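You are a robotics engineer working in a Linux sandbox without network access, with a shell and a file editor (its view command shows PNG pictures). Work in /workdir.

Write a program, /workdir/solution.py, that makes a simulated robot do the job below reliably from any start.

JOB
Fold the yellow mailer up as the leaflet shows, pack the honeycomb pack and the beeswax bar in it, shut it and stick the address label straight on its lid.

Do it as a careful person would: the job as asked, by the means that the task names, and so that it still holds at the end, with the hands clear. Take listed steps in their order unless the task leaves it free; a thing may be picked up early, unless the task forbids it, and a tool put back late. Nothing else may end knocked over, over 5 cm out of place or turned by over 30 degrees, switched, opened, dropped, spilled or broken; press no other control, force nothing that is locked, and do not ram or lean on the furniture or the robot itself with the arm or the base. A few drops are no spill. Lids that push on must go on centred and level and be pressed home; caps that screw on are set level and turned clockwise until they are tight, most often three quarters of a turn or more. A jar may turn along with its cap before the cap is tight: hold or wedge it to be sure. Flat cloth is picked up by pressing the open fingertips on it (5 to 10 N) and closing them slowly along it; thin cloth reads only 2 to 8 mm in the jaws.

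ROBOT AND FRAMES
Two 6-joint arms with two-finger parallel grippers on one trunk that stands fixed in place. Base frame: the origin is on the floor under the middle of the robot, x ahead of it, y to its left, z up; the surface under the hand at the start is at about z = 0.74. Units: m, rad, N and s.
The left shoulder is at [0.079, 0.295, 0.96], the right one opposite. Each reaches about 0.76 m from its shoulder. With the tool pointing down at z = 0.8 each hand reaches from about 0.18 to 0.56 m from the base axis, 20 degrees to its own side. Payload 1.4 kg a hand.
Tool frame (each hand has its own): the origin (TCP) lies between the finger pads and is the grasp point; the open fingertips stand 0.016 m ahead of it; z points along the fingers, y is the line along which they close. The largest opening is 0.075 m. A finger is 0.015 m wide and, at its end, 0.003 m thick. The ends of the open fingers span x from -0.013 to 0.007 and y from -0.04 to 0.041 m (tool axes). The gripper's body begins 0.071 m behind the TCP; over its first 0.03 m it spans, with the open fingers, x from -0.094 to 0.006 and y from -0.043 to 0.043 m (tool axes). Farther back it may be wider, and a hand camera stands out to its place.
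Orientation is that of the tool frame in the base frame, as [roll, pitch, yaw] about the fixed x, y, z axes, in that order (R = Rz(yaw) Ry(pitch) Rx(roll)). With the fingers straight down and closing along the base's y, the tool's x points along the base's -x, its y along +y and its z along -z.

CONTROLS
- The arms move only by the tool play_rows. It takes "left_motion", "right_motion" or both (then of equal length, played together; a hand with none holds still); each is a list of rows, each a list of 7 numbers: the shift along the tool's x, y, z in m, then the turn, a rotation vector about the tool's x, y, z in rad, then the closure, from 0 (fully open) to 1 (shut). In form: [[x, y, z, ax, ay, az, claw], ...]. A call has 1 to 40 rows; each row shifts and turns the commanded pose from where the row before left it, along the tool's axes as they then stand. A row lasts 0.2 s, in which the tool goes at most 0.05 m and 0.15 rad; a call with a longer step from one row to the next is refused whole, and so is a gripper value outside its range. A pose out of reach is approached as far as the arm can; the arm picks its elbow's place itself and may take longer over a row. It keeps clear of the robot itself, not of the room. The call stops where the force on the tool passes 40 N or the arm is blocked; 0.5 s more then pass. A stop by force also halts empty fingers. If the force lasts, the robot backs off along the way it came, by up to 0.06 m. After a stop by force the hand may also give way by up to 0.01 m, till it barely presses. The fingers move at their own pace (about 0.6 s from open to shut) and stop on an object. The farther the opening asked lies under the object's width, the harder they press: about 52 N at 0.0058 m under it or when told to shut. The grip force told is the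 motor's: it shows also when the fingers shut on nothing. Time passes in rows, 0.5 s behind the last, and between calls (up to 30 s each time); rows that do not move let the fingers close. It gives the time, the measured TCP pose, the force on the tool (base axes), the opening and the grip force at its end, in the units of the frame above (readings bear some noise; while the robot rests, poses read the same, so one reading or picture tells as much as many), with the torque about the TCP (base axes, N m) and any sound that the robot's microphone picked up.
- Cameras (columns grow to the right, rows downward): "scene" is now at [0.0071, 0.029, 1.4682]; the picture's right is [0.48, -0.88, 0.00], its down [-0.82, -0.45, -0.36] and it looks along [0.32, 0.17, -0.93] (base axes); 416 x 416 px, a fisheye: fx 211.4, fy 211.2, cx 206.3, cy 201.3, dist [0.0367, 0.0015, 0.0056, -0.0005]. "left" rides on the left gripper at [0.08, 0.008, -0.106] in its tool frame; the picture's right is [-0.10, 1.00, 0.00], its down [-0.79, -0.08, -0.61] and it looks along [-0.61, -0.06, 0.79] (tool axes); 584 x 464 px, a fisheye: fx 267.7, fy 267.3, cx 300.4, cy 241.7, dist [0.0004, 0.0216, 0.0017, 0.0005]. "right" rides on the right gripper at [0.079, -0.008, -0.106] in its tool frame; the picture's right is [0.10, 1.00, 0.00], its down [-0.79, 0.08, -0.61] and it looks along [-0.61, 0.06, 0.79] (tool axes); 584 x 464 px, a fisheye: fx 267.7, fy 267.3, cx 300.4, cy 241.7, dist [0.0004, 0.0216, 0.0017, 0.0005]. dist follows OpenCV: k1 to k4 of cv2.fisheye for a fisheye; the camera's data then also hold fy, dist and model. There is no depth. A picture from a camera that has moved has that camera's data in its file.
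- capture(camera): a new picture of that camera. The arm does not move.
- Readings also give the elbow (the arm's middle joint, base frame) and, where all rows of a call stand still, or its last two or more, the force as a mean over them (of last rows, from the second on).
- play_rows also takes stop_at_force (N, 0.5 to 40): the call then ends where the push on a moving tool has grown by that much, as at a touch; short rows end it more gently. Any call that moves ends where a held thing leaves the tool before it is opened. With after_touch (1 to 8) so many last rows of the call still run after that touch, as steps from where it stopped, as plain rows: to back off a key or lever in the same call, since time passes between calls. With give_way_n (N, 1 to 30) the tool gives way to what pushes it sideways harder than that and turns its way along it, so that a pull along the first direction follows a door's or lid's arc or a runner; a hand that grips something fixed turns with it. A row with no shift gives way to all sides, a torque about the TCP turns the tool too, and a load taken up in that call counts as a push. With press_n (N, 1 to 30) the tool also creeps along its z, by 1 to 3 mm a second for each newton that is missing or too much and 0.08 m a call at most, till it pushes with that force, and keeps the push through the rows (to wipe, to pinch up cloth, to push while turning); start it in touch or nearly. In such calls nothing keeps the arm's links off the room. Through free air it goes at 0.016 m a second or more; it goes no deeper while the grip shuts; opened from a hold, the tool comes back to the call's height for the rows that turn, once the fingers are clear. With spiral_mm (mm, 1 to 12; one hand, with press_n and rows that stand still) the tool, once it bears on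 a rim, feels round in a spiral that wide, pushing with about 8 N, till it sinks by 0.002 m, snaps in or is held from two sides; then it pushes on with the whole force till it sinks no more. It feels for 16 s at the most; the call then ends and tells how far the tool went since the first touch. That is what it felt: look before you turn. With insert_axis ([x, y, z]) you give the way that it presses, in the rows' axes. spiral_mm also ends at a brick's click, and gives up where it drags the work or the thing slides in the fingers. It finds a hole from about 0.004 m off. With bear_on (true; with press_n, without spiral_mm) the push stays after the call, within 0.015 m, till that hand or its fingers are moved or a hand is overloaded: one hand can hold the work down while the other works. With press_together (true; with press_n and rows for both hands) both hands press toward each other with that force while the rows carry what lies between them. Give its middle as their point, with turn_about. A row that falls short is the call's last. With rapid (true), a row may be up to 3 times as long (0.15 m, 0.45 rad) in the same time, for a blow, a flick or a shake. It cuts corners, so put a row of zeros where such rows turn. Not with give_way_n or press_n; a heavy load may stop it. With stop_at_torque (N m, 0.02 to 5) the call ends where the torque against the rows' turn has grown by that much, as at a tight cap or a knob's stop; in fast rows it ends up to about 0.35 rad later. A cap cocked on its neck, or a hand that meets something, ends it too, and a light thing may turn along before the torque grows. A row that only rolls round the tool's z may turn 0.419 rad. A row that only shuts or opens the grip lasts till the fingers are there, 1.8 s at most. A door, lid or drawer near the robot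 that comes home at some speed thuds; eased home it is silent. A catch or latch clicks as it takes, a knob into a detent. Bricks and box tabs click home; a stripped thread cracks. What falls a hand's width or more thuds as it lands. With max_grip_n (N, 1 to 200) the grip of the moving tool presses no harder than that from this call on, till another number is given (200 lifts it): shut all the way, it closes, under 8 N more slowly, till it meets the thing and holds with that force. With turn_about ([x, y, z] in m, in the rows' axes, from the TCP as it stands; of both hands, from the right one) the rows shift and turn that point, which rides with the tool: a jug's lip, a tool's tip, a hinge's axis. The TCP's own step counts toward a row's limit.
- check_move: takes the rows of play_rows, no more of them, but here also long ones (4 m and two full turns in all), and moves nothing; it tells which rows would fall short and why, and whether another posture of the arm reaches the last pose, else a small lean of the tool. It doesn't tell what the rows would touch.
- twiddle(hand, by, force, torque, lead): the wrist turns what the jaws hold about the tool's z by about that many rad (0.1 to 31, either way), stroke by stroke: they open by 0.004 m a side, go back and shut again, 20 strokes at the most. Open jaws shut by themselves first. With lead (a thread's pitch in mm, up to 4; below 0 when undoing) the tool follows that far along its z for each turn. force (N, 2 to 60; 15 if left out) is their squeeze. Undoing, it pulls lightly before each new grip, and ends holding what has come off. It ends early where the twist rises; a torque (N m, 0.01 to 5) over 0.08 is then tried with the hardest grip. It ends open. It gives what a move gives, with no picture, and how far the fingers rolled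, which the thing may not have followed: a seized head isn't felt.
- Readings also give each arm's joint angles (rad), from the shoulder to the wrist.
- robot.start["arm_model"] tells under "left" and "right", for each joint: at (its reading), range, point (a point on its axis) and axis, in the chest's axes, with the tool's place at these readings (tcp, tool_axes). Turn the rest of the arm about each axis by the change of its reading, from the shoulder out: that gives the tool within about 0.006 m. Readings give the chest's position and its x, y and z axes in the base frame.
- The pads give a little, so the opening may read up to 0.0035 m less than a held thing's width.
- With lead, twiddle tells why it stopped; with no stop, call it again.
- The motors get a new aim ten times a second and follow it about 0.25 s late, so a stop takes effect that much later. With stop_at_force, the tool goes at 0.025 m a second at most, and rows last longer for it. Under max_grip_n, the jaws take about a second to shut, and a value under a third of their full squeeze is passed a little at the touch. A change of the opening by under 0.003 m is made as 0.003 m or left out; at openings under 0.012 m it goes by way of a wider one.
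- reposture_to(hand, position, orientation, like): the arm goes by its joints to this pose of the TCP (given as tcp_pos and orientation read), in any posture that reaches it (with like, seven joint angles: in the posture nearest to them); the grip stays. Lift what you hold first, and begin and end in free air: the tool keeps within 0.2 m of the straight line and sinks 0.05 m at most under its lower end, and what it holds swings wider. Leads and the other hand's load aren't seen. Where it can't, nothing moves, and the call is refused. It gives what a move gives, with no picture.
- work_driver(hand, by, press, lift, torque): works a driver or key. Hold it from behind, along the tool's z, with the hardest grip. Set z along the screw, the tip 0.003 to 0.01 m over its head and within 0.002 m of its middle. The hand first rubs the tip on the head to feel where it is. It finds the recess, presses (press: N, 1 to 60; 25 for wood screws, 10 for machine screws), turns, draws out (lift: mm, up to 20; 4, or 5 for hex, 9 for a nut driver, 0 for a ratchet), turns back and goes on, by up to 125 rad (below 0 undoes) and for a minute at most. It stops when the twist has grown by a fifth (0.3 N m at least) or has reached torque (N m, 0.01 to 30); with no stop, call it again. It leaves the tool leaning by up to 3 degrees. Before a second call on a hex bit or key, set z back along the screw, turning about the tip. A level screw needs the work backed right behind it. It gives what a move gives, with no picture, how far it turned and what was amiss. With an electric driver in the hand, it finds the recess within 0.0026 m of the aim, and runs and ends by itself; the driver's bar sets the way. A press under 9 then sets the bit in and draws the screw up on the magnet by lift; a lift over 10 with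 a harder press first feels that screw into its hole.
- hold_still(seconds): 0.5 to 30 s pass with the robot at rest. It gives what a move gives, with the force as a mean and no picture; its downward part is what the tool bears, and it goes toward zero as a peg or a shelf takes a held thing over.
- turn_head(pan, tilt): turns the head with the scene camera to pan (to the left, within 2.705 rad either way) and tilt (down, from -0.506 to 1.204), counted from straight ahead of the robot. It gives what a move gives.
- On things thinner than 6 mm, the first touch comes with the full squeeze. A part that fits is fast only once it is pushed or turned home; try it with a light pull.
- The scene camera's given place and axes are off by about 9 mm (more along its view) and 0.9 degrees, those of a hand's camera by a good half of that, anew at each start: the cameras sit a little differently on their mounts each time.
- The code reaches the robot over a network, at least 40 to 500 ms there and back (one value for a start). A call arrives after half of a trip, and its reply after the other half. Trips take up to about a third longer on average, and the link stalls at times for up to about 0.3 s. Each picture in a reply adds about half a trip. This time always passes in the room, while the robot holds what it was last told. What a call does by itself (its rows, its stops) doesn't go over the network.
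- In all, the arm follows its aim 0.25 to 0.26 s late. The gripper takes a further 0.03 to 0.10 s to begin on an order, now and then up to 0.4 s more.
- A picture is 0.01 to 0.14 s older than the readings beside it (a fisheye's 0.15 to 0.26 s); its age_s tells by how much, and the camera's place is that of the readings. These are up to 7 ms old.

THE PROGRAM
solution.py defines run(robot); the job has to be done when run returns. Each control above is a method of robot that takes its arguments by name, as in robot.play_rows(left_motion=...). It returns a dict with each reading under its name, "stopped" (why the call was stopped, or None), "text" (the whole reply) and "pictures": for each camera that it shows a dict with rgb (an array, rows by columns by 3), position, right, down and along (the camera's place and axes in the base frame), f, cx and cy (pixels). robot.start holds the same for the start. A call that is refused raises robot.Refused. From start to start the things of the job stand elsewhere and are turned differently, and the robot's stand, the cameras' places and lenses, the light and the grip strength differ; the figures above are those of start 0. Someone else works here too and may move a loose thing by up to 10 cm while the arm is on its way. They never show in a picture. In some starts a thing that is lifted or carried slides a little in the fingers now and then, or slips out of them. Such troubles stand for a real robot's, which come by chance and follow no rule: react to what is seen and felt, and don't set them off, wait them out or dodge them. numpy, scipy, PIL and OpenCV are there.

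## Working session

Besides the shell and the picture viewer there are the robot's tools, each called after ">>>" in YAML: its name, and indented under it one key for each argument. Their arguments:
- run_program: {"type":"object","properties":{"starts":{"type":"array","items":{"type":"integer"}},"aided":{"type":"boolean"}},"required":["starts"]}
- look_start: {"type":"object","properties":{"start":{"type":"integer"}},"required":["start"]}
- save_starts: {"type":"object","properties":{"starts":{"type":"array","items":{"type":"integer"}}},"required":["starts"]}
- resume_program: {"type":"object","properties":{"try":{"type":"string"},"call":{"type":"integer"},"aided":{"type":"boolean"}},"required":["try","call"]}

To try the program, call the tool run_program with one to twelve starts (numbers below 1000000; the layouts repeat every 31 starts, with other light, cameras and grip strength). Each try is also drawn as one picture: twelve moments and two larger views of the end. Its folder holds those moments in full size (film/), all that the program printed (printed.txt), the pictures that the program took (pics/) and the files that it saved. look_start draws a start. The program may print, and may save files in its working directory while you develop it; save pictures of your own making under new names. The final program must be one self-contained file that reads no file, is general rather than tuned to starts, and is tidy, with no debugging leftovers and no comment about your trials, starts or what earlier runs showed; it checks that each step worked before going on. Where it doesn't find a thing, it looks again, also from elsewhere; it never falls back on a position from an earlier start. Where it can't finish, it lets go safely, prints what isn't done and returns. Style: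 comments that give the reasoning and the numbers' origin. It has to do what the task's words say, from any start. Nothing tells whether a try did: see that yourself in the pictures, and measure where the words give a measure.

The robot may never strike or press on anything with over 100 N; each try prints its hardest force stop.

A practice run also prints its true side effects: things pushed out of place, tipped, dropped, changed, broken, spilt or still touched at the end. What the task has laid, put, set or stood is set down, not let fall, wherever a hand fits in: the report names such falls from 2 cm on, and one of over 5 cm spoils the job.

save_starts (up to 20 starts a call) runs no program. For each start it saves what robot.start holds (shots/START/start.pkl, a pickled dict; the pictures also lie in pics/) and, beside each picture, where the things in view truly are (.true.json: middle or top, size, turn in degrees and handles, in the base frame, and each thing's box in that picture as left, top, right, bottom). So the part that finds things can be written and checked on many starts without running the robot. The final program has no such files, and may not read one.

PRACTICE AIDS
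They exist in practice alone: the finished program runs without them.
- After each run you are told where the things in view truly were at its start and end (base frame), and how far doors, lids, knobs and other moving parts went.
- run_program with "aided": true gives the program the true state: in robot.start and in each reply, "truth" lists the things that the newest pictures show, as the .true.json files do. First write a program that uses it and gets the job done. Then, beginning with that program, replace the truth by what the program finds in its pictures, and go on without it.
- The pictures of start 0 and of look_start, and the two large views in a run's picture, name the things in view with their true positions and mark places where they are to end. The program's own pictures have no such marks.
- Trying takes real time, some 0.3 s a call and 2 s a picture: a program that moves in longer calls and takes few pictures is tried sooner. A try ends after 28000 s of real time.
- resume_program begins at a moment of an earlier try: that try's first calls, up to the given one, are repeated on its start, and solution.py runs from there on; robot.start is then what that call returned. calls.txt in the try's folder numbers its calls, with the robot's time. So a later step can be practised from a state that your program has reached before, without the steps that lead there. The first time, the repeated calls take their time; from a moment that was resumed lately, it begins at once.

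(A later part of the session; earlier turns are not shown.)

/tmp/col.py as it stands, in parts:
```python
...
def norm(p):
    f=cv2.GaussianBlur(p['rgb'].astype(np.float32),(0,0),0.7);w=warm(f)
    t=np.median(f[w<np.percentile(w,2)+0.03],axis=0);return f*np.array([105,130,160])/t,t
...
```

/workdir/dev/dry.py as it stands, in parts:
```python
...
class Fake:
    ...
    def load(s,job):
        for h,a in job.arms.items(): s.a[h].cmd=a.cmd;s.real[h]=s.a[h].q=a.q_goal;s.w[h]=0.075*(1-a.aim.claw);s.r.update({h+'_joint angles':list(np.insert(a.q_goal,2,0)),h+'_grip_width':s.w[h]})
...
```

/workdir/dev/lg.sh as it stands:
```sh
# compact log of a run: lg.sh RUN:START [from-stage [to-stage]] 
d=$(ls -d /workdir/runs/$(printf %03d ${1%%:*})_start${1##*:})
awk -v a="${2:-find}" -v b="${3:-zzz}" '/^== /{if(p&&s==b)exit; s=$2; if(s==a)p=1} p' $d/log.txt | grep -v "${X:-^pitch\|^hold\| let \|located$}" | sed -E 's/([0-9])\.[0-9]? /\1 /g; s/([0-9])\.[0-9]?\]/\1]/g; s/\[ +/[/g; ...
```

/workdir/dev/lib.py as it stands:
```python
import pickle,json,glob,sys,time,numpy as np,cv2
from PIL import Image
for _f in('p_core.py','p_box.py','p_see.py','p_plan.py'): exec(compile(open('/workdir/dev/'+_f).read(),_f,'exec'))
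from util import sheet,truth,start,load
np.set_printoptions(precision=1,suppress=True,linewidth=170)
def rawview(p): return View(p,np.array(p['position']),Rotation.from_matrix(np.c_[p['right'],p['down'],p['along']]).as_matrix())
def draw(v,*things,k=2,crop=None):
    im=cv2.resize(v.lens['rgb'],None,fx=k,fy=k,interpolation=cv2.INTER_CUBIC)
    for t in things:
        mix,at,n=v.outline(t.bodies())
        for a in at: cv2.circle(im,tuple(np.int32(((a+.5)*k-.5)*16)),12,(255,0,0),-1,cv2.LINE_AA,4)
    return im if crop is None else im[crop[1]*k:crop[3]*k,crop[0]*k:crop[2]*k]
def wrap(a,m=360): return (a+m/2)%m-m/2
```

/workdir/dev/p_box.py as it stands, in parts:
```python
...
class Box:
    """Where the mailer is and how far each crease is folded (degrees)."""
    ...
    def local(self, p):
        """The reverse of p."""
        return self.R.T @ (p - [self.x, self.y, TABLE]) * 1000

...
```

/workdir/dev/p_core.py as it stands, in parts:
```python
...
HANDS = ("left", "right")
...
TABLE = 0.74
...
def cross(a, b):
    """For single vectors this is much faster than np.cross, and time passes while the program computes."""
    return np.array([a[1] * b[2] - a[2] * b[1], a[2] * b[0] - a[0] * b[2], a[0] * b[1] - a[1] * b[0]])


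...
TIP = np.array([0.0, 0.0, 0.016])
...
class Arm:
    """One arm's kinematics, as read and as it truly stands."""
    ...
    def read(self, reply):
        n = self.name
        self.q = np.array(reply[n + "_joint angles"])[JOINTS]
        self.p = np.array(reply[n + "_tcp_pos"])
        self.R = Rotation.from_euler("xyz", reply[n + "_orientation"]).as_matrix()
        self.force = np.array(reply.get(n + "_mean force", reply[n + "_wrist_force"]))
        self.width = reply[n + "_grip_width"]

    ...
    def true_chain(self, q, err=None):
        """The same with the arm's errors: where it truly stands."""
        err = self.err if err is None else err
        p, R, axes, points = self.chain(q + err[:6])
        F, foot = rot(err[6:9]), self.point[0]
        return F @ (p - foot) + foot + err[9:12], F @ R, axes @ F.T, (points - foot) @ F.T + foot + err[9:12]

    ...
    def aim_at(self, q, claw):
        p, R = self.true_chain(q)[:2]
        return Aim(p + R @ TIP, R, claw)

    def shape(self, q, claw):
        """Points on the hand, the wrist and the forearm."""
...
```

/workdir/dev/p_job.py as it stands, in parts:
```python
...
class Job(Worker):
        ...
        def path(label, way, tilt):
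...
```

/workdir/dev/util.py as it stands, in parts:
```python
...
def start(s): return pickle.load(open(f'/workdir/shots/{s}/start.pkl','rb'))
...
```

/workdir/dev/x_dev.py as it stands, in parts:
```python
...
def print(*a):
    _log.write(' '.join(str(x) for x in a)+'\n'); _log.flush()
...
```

```bash
cd /workdir/dev; cat > /tmp/t4.py <<'E'
import sys; sys.path.insert(0,'/workdir/dev')
exec(open('/workdir/dev/lib.py').read())
D=pickle.load(open('/workdir/runs/072_start1010/rec.pkl','rb'));st=start(1010%31)
A={h:Arm(h,st) for h in HANDS}
for h in A: A[h].err=D['err'][h]
def cond(a,q):
    p,R,axes,pts=a.true_chain(q); J=np.vstack([np.cross(axes,p+R@TIP-pts).T,axes.T]); G=np.linalg.inv(J.T)[:3]
    return np.linalg.norm(G*[1.5,1.5,1.2,.15,.15,.1],axis=0)
for i,h in [(i,'right') for i in (98,99,100,101,102,103,104,105,131,132,133,134,143)]+[(i,'left') for i in range(232,240)]+[(i,'right') for i in range(232,246)]:
    r=D['rec'][i];a=A[h];b=Box(*r['box']);q=r['q'][h]; P=a.shape(q,1-r['w'][h]/0.075); tip=a.aim_at(q,0).p
    far=P[np.linalg.norm(P-tip,axis=1)>0.04]
    print(i,h[0],np.degrees(q),b.local(tip),'low',round((far[:,2].min()-TABLE)*1000),'w',round(r['w'][h]*1000,1),cond(a,q))
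E
python3 /tmp/t4.py
```

```text
98 r [ 33.9  41.8 114.3 -23.1  85.9  46.8] [58.9 28.1  4.2] low 23 w 0.0 [3.8 5.8 6.  0.6 0.3 0.2]
99 r [ 33.9  41.9 115.1 -22.3  85.9  46.7] [63.8 20.9 -2.5] low 17 w 0.0 [3.8 5.8 6.  0.6 0.2 0.2]
100 r [ 34.1  42.1 115.2 -22.3  86.2  46.7] [63.8 19.6 -5.1] low 15 w 0.0 [3.8 5.8 6.  0.6 0.2 0.2]
101 r [ 34.1  42.1 115.3 -22.3  86.2  46.7] [64.2 19.2 -5.4] low 14 w 0.0 [3.8 5.8 6.  0.6 0.2 0.2]
102 r [ 34.1  42.1 115.3 -22.3  86.2  46.7] [64.2 19.2 -5.4] low 14 w 0.0 [3.8 5.8 6.  0.6 0.2 0.2]
103 r [ 34.   42.4 114.7 -21.2  86.1  46.7] [65.4 18.9 -7.4] low 13 w 0.0 [3.8 5.8 6.  0.6 0.2 0.2]
104 r [ 33.9  41.9 114.8 -24.5  85.3  47.5] [56.  26.8  5.3] low 23 w 0.0 [3.8 5.8 6.  0.6 0.3 0.2]
105 r [ 33.9  41.9 114.6 -24.1  85.3  47.4] [56.  27.3  5.4] low 23 w 0.0 [3.8 5.8 6.  0.6 0.3 0.2]
131 r [ 30.4  45.7 117.5 -37.7  76.4  51.8] [56.1 28.   4.6] low 17 w 0.0 [3.8 5.9 5.9 0.6 0.3 0.2]
132 r [ 30.4  45.7 117.9 -35.9  77.3  51.7] [62.1 23.3 -3.3] low 11 w 0.0 [3.9 5.9 5.9 0.6 0.3 0.2]
133 r [ 30.4  45.4 118.  -37.9  76.7  52.3] [56.6 27.6  5.7] low 18 w 0.0 [3.8 5.9 5.9 0.6 0.3 0.2]
134 r [ 30.4  45.4 118.  -37.9  76.8  52.3] [56.7 27.8  5.6] low 18 w 0.0 [3.8 5.9 5.9 0.6 0.3 0.2]
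143 r [ 30.5  45.9 117.9 -35.6  77.5  51.7] [63.9 22.2 -5.9] low 8 w 0.0 [3.9 5.9 5.9 0.6 0.3 0.2]
232 l [  3.2  21.  130.5 -11.3  60.5  15.8] [-104.7   -9.7   62.9] low 56 w 57.8 [4.6 6.4 5.5 0.7 0.3 0.3]
233 l [ 22.9  25.9 125.1  -6.9  99.4  15.1] [-88.7  -4.   24.5] low 49 w 27.5 [4.4 6.1 5.6 0.6 0.2 0.3]
234 l [ 21.8  26.1 125.9  -8.2  98.9  14.1] [-97.   -4.2  21.4] low 50 w 8.5 [4.4 6.2 5.6 0.6 0.2 0.3]
235 l [ 21.8  26.1 125.9  -8.2  98.9  14. ] [-97.1  -4.2  21.4] low 50 w 8.5 [4.4 6.2 5.6 0.6 0.2 0.3]
236 l [ 21.8  26.4 126.   -9.4  99.7  13.4] [-98.9  -3.8  21.2] low 50 w 8.5 [4.4 6.2 5.6 0.7 0.2 0.3]
237 l [ 21.8  26.3 125.8  -9.3  99.8  13.3] [-98.8  -3.3  22.6] low 51 w 8.5 [4.4 6.2 5.6 0.6 0.2 0.3]
238 l [ 21.8  26.3 125.8  -9.3  99.8  13.3] [-98.8  -3.3  22.6] low 51 w 8.5 [4.4 6.2 5.6 0.6 0.2 0.3]
239 l [ 21.8  26.3 125.8  -9.3  99.8  13.3] [-98.8  -3.3  22.6] low 51 w 8.5 [4.4 6.2 5.6 0.6 0.2 0.3]
232 r [ 47.   38.9 107.5  -3.1 126.7  43.5] [92.1 13.7 29.3] low 39 w 2.0 [3.7 5.7 6.4 0.7 0.2 0.3]
233 r [ 47.   38.9 107.5  -3.1 126.7  43.5] [92.1 13.6 29.3] low 39 w 2.0 [3.7 5.7 6.4 0.7 0.2 0.3]
234 r [ 46.9  38.9 107.5  -3.2 126.9  43.6] [91.5 13.8 29.8] low 39 w 2.0 [3.7 5.7 6.4 0.7 0.2 0.3]
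235 r [ 46.9  38.9 107.5  -3.2 126.9  43.6] [91.5 13.8 29.8] low 39 w 2.0 [3.7 5.7 6.4 0.7 0.2 0.3]
236 r [ 46.8  38.8 107.4  -3.6 127.5  44.5] [90.9 15.5 32.7] low 40 w 2.0 [3.6 5.7 6.4 0.7 0.2 0.3]
237 r [ 46.8  38.8 107.4  -3.6 127.5  44.5] [91.  15.3 32.7] low 40 w 2.0 [3.6 5.7 6.4 0.7 0.2 0.3]
238 r [ 46.7  38.7 107.7  -4.  127.6  44.9] [92.  15.8 32.7] low 40 w 2.0 [3.7 5.7 6.4 0.7 0.2 0.3]
239 r [ 46.6  38.9 107.7  -3.6 126.6  43.7] [93.1 13.3 29. ] low 39 w 2.0 [3.7 5.7 6.4 0.7 0.2 0.3]
240 r [ 46.6  38.9 107.6  -3.6 126.6  43.7] [92.5 13.8 29.6] low 39 w 2.0 [3.7 5.7 6.4 0.7 0.2 0.3]
241 r [ 46.6  38.9 107.6  -3.5 126.6  43.7] [92.9 13.4 29.4] low 39 w 2.0 [3.7 5.7 6.4 0.7 0.2 0.3]
242 r [ 46.6  38.9 107.6  -3.5 126.6  43.7] [92.8 13.6 29.4] low 39 w 2.0 [3.7 5.7 6.4 0.7 0.2 0.3]
243 r [ 46.7  38.7 107.3  -3.1 127.3  41.2] [95.  15.6 32.9] low 41 w 25.2 [3.6 5.7 6.4 0.7 0.2 0.3]
244 r [ 50.8  31.6 110.3   3.  129.6  45. ] [ 95.6 -16.2  64.5] low 71 w 25.2 [3.8 5.7 6.3 0.7 0.2 0.3]
245 r [-52.4  10.   93.2  73.4  90.9  -9.4] [ 612.2 -174.   227.5] low 255 w 0.0 [4.7 5.8 7.3 0.6 0.  0.3]
```

```bash
cd /workdir/dev; cat > /tmp/t4.py <<'E'
import sys; sys.path.insert(0,'/workdir/dev')
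exec(open('/workdir/dev/lib.py').read())
run,st=sys.argv[1].split(':')
D=pickle.load(open(f'/workdir/runs/{run}_start{st}/rec.pkl','rb'));st=start(int(st)%31)
A={h:Arm(h,st) for h in HANDS}
for h in A: A[h].err=D['err'][h]*0
for i in range(int(sys.argv[2]),int(sys.argv[3])):
    r=D['rec'][i];b=Box(*r['box']);P={h:A[h].shape(r['q'][h],1-r['w'][h]/0.075) for h in A}
    d,k=cKDTree(P['left']).query(P['right']);j=d.argmin();T={h:A[h].aim_at(r['q'][h],0) for h in A}
    loc=lambda h,p:T[h].R.T@(p-T[h].p)*1000
    print(i,'L',np.degrees(r['q']['left']).round(),b.local(T['left'].p).round(),'R',np.degrees(r['q']['right']).round(),b.local(T['right'].p).round(),'gap',round(d[j]*1000),loc('left',P['left'][k[j]]).round(),loc('right',P['right'][j]).round())
E
python3 /tmp/t4.py 072:1010 244 266 | sed 's/\. */ /g; s/  */ /g'; echo; python3 /tmp/t4.py 072:1010 216 224 | sed 's/\. */ /g; s/  */ /g'; ./lg.sh 72:1029 rr rr | head -24; grep -h wiped /workdir/runs/0{68,72}_start*/log.txt | sed -E 's/\[ +/[/g; s/ +/ /g' | awk '{print $5,$11}' | tr -d ']' | tr '\n' ';'
```

```text
244 L [-52 10 93 73 90 -13 ] [-435 -238 227 ] R [ 51 32 110 3 130 45 ] [82 -5 79 ] gap 388 [ 195 -83 -296 ] [-111 88 -209 ]
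245 L [-52 9 93 73 90 -13 ] [-443 -233 228 ] R [-52 10 93 73 91 -9 ] [ 628 -164 224 ] gap 665 [ 190 -86 -314 ] [ 198 68 -309 ]
246 L [41 64 51 40 86 41 ] [189 49 42 ] R [-52 10 93 73 91 -9 ] [ 629 -162 224 ] gap 433 [ 98 -22 -152 ] [ 98 22 -120 ]
247 L [41 64 52 40 86 42 ] [188 49 41 ] R [16 51 74 46 78 22 ] [195 66 43 ] gap 1 [-38 -17 -34 ] [-12 16 -42 ]
248 L [41 64 51 40 86 41 ] [189 50 39 ] R [16 51 74 46 78 22 ] [195 66 43 ] gap 0 [-54 -24 -53 ] [-24 23 -62 ]
249 L [41 64 51 40 86 41 ] [189 50 39 ] R [16 51 74 45 78 22 ] [194 67 43 ] gap 1 [-54 -24 -53 ] [-24 23 -62 ]
250 L [41 65 50 40 86 41 ] [188 52 39 ] R [16 51 74 45 78 22 ] [194 67 42 ] gap 1 [-51 -21 -44 ] [-25 20 -52 ]
251 L [41 65 51 39 86 41 ] [188 49 34 ] R [16 51 74 45 78 22 ] [193 66 41 ] gap 1 [-16 -10 -17 ] [ 6 7 -14 ]
252 L [41 65 50 39 86 41 ] [189 51 33 ] R [16 51 74 45 78 22 ] [193 67 41 ] gap 1 [-54 -24 -59 ] [-24 23 -62 ]
253 L [41 65 51 39 86 42 ] [188 49 30 ] R [16 51 74 45 78 22 ] [192 66 41 ] gap 0 [-20 -16 -39 ] [ 6 12 -33 ]
254 L [41 65 51 39 86 41 ] [188 50 30 ] R [16 51 74 45 78 22 ] [192 67 41 ] gap 1 [-25 -23 -62 ] [ 6 18 -57 ]
255 L [41 65 51 39 86 41 ] [188 50 31 ] R [16 51 74 45 78 22 ] [192 67 41 ] gap 1 [-14 -7 -10 ] [ 6 3 -5 ]
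256 L [41 65 51 39 86 41 ] [188 50 31 ] R [16 51 74 45 78 22 ] [192 67 41 ] gap 1 [-14 -7 -10 ] [ 6 3 -5 ]
257 L [-52 9 93 73 89 -13 ] [-427 -163 231 ] R [16 51 74 45 78 22 ] [250 14 41 ] gap 565 [ 195 -82 -296 ] [ 177 -1 -419 ]
258 L [-51 9 93 73 89 -13 ] [-427 -162 231 ] R [16 49 72 49 78 22 ] [253 12 63 ] gap 565 [ 195 -82 -296 ] [ 184 -7 -405 ]
259 L [-51 9 93 73 89 -13 ] [-425 -164 230 ] R [-52 10 93 74 90 -10 ] [ 639 -287 226 ] gap 664 [ 190 -86 -313 ] [ 197 70 -307 ]
260 L [34 61 58 35 85 35 ] [191 46 43 ] R [-52 10 93 74 90 -10 ] [ 637 -290 226 ] gap 491 [ 68 23 -378 ] [ 201 66 -290 ]
261 L [34 61 58 36 86 35 ] [189 46 42 ] R [22 65 48 54 79 28 ] [190 60 41 ] gap 1 [-28 -23 -63 ] [ 1 17 -71 ]
262 L [34 61 58 34 86 35 ] [190 49 39 ] R [22 65 48 54 79 28 ] [189 60 41 ] gap 1 [-24 -0 -18 ] [ -7 10 -20 ]
263 L [34 61 58 34 86 35 ] [190 48 39 ] R [22 65 48 54 79 28 ] [188 60 41 ] gap 0 [-24 0 -18 ] [ -7 10 -20 ]
264 L [34 61 59 34 86 35 ] [190 48 37 ] R [22 65 48 54 79 28 ] [187 60 41 ] gap 1 [-32 -23 -66 ] [ -5 17 -71 ]
265 L [34 61 59 34 86 35 ] [190 48 37 ] R [22 65 48 54 79 28 ] [187 60 41 ] gap 1 [-32 -23 -66 ] [ -5 17 -71 ]

216 L [17 42 85 29 94 11 ] [-83 91 63 ] R [-53 10 94 73 91 -10 ] [ 632 -158 224 ] gap 561 [ 99 19 -462 ] [ 197 69 -310 ]
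217 L [ 22 24 131 -28 103 11 ] [-82 56 70 ] R [-53 10 94 73 91 -10 ] [ 631 -161 224 ] gap 553 [-118 15 -441 ] [ 202 65 -293 ]
218 L [ 22 24 131 -28 103 11 ] [-82 56 70 ] R [ 36 47 70 45 102 41 ] [83 47 86 ] gap 85 [-50 -43 -94 ] [ 6 43 -87 ]
219 L [ 22 24 131 -28 103 11 ] [-82 57 70 ] R [ 36 51 70 41 102 41 ] [82 56 58 ] gap 85 [-38 -43 -94 ] [ 6 43 -107 ]
220 L [ 22 24 131 -28 103 11 ] [-82 56 70 ] R [ 36 51 70 41 102 41 ] [83 57 58 ] gap 86 [-50 -43 -94 ] [ 6 43 -117 ]
221 L [ 22 25 131 -28 103 11 ] [-80 57 71 ] R [ 36 51 70 41 102 41 ] [83 56 58 ] gap 85 [-38 -43 -94 ] [ 6 43 -107 ]
222 L [ 24 14 137 -23 104 12 ] [-78 26 101 ] R [ 36 51 70 41 102 41 ] [83 56 58 ] gap 83 [-100 -40 -67 ] [ -80 71 -177 ]
223 L [-52 10 93 73 90 -13 ] [-441 -232 228 ] R [ 36 51 70 41 102 41 ] [83 56 58 ] gap 471 [ 195 -83 -296 ] [ -33 11 -295 ]
== rr 716 310 880
234 pinched l:[-95 -22 34] lag[-1 -2 0] F[-0 -1 1] w8 g51 M(-0,-0,-1)
235 carried l:[-92 -21 34] lag[2 -1 0] F[2 2 0] w8 g51 M(4,1,-1)
 look (401,36,-91) err(-0.8,-1.0,0.5) found0.90 moved(5,1,-1) Lt90/81
241 touch l:[-19 -2 -1] lag[0 -2 3] F[-3 -6 12]
242 press l:[-19 -7 -4] lag[0 -7 -2] F[-0 -3 24] w0 g40
 look (401,36,-91) err(-0.9,-0.8,0.4) found0.68 moved(1,1,-0) Lt90/81
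246 touch r:[226 -10 -2] lag[0 -3 5] F[1 -2 16]
247 pushed r:[215 -9 -0] lag[-1 -2 0] F[10 0 2] w31 g4 l:[-14 -5 -3] lag[5 -5 -0] F[-5 -1 22]
248 cracked r:[185 -8 53] lag[-2 -1 -5] F[3 -1 0] w30 g2 Ro=4 Rt=38 Ri=21
 look (401,36,-91) err(-0.9,-0.5,0.5) found0.90 moved(1,1,-1) Lt90/81
256 pinched l:[-94 -21 35] lag[-0 -1 1] F[-0 -2 1] w8 g51 M(2,0,-1)
257 bear l:[-92 -24 33] lag[2 -4 -0] F[-4 -1 11] w9 g51 M(2,0,-0)
 look (401,35,-91) err(-0.7,-0.7,0.5) found0.62 moved(2,0,-0)
260 touch r:[227 -17 -0] lag[-1 -3 1] F[6 -6 13] w0 g40
261 under r:[211 -18 3] lag[-1 -4 -0] F[3 -0 -2]
262 (178, 47) r:[175 -17 47] lag[-2 -3 0] F[2 1 -3] l:[-93 -24 33] lag[2 -4 -0] F[-2 -0 12] w9 g51 Ro=12 Rt=36 Ri=18
263 (79, 73) r:[76 -17 74] lag[-2 -3 1] F[4 -3 3] l:[-93 -24 33] lag[2 -4 -0] F[-2 0 11] w9 g50 Ro=90 Rt=40 Ri=16
stopped: None ['right hand out of reach, approached as far as the arm can: row 9 (row 9: the arm would meet the other arm; short by 0.003 m and 0 rad)']
267 (73, 15) r:[74 -9 19] lag[1 4 4] F[-0 -1 4] w24 g2 l:[-94 -26 31] lag[1 -6 -3] F[-2 -4 24] w9 g51 Rt=99 Ri=58
268 shut r:[96 -9 15] lag[1 4 5] F[0 -2 12] w8 g51 Rt=70 Ri=110
 >> heard: click, click
270 wiped r:[98 -3 5] lag[3 10 1] F[1 -7 12] w9 g9 Rt=81 Ri=99
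 states [5 0 -43 -128]
6.2 7.1;3.6 7.4;7.8 7.8;7.3 13.9;4.9 9.9;6.7 10.7;5.8 13.;5.4 12.1;6.7 6.;2.4 12.7;6.6 13.1;6.7 12.9;7.7 6.8;2.3 7.7;5.5 6.9;4.1 5.8;10.5 11.7;2.1 11.5;6.2 13.1;5.7 12.7;7.2 7.2;5. F[2.8;6.5 8.;2.2 8.4;5.8 7.3;0.9 7.8;6.3 6.6;3.6 7.7;5.9 11.9;7.6 11.2;5.1 6.6;6.5 12.2;7.8 12.4;5.2 12.8;6. F[-1.3;5. F[-0.9;7.5 7.;4.8 13.7;4.1 9.5;5.7 10.7;9.8 30.2;2.7 14.;6.1 8.4;7.4 12.8;5.9 12.2;4.8 10.2;6.2 10.6;
```

```bash
cd /workdir/dev; python3 /tmp/t4.py 072:1029 262 268 | sed 's/\. */ /g; s/  */ /g'; grep -n "meet the other" -B2 -A2 /workdir/runs/072_start1023/log.txt | cut -c1-220;  grep -c "meet the other" /workdir/runs/06[5-8]_start*/log.txt | grep -v ":0"; python3 /tmp/t4.py 072:1023 250 262 | sed 's/\. */ /g; s/  */ /g'
```

```text
262 L [ 35 21 128 3 107 33 ] [-70 -12 46 ] R [ 12 19 144 -25 71 28 ] [179 5 49 ] gap 210 [ 6 -43 -87 ] [ 6 43 -87 ]
263 L [ 35 21 128 3 107 33 ] [-70 -12 46 ] R [ 27 19 137 -21 83 39 ] [102 6 66 ] gap 115 [-16 -43 -94 ] [ 6 46 -52 ]
264 L [ 35 21 128 3 107 33 ] [-70 -11 47 ] R [ 43 30 112 12 114 37 ] [75 8 49 ] gap 28 [ -78 -57 -174 ] [ -85 68 -185 ]
265 L [ 35 21 128 3 107 33 ] [-70 -11 47 ] R [ 43 30 112 11 114 37 ] [75 8 50 ] gap 28 [ -78 -57 -174 ] [ -85 68 -185 ]
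266 L [ 35 21 127 4 107 33 ] [-72 -14 43 ] R [ 43 30 112 11 114 37 ] [75 8 50 ] gap 29 [ -78 -57 -174 ] [ -85 68 -185 ]
267 L [ 35 21 127 4 107 33 ] [-72 -14 43 ] R [ 43 33 113 9 115 36 ] [84 11 32 ] gap 29 [ -78 -57 -174 ] [-100 78 -185 ]
161-272 (178, 47) r:[174.2 -15.2  45.6] lag[-3.8 -1.2 -1.4] F[ 3.1  1.3 -1.8] w0.0 g40 l:[-95.4 -20.6  32.3] lag[ 1.  -2.3 -1.7] F[-3.   0.3  9.8] w8.9 g52 Ro=13 Rt=16 Ri=38
162-273 (79, 73) r:[ 75.9 -14.   73. ] lag[-3.1  0.   0. ] F[ 4.4 -3.   2.6] l:[-95.4 -20.6  32.3] lag[ 1.  -2.3 -1.7] F[-2.6  0.7  7.9] w8.9 g52 Ro=90 Rt=26 Ri=40
163:stopped: None ['right hand out of reach, approached as far as the arm can: row 10 (row 10: the arm would meet the other arm; short by 0.007 m and 0.0 rad)']
164-278 (73, 15) r:[73.8 -9.1 19.7] lag[0.8 4.9 4.7] F[0.7 0.2 5. ] w25.9 g1 l:[-94.9 -20.9  32.3] lag[ 1.4 -2.7 -1.7] F[-4.1  0.2 10.4] w8.9 g52 Lt=83 Rt=99 Ri=57
165-279 shut r:[95.4 -8.5 15.8] lag[0.9 5.5 5.8] F[-0.4 -1.6 14.7] w8.5 g52 Li=97 Rbe=90 Rt=71 Ri=109
250 L [ 41 35 116 10 93 -46 ] [-23 3 1 ] R [ 18 34 112 25 82 18 ] [198 -1 16 ] gap 110 [-100 17 -61 ] [-24 38 -62 ]
251 L [ 41 35 116 10 93 -46 ] [-23 3 1 ] R [ 18 36 112 23 82 18 ] [199 -3 3 ] gap 109 [-100 -6 -61 ] [ 6 43 -87 ]
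252 L [ 41 35 115 10 92 -46 ] [-17 4 2 ] R [ 20 36 112 23 82 19 ] [189 -3 3 ] gap 95 [-100 -6 -61 ] [ 6 43 -87 ]
253 L [ 41 35 115 11 92 -46 ] [-19 4 1 ] R [ 24 30 106 33 82 23 ] [153 0 59 ] gap 67 [-100 17 -61 ] [-12 26 -23 ]
254 L [ 41 35 115 11 92 -46 ] [-23 3 1 ] R [ 20 31 110 30 83 19 ] [191 -3 40 ] gap 104 [-100 17 -61 ] [-25 34 -47 ]
255 L [ 41 35 115 11 92 -46 ] [-23 3 0 ] R [ 19 34 112 26 83 18 ] [198 -3 16 ] gap 109 [-100 17 -61 ] [-24 38 -62 ]
256 L [ 41 35 115 11 92 -46 ] [-23 3 0 ] R [ 19 36 112 23 82 18 ] [198 -3 3 ] gap 108 [-100 -6 -61 ] [ 6 43 -87 ]
257 L [ 41 35 115 10 92 -46 ] [-17 4 2 ] R [ 20 36 111 23 82 19 ] [189 -3 3 ] gap 95 [-100 -6 -61 ] [ 6 43 -87 ]
258 L [ 41 35 115 10 92 -46 ] [-19 4 2 ] R [ 24 30 106 33 82 23 ] [153 -1 59 ] gap 66 [-100 17 -61 ] [-20 27 -20 ]
259 L [ 41 35 115 11 93 -46 ] [-24 3 0 ] R [ 20 31 110 30 83 19 ] [190 -2 40 ] gap 104 [-100 17 -61 ] [-20 33 -44 ]
260 L [ 41 35 115 11 93 -46 ] [-24 3 0 ] R [ 20 28 109 34 83 19 ] [191 -4 56 ] gap 107 [-100 17 -61 ] [-25 29 -29 ]
261 L [ 41 31 115 14 93 -46 ] [-23 5 25 ] R [ 20 28 109 34 83 19 ] [191 -3 57 ] gap 104 [-100 17 -61 ] [-25 35 -52 ]
```

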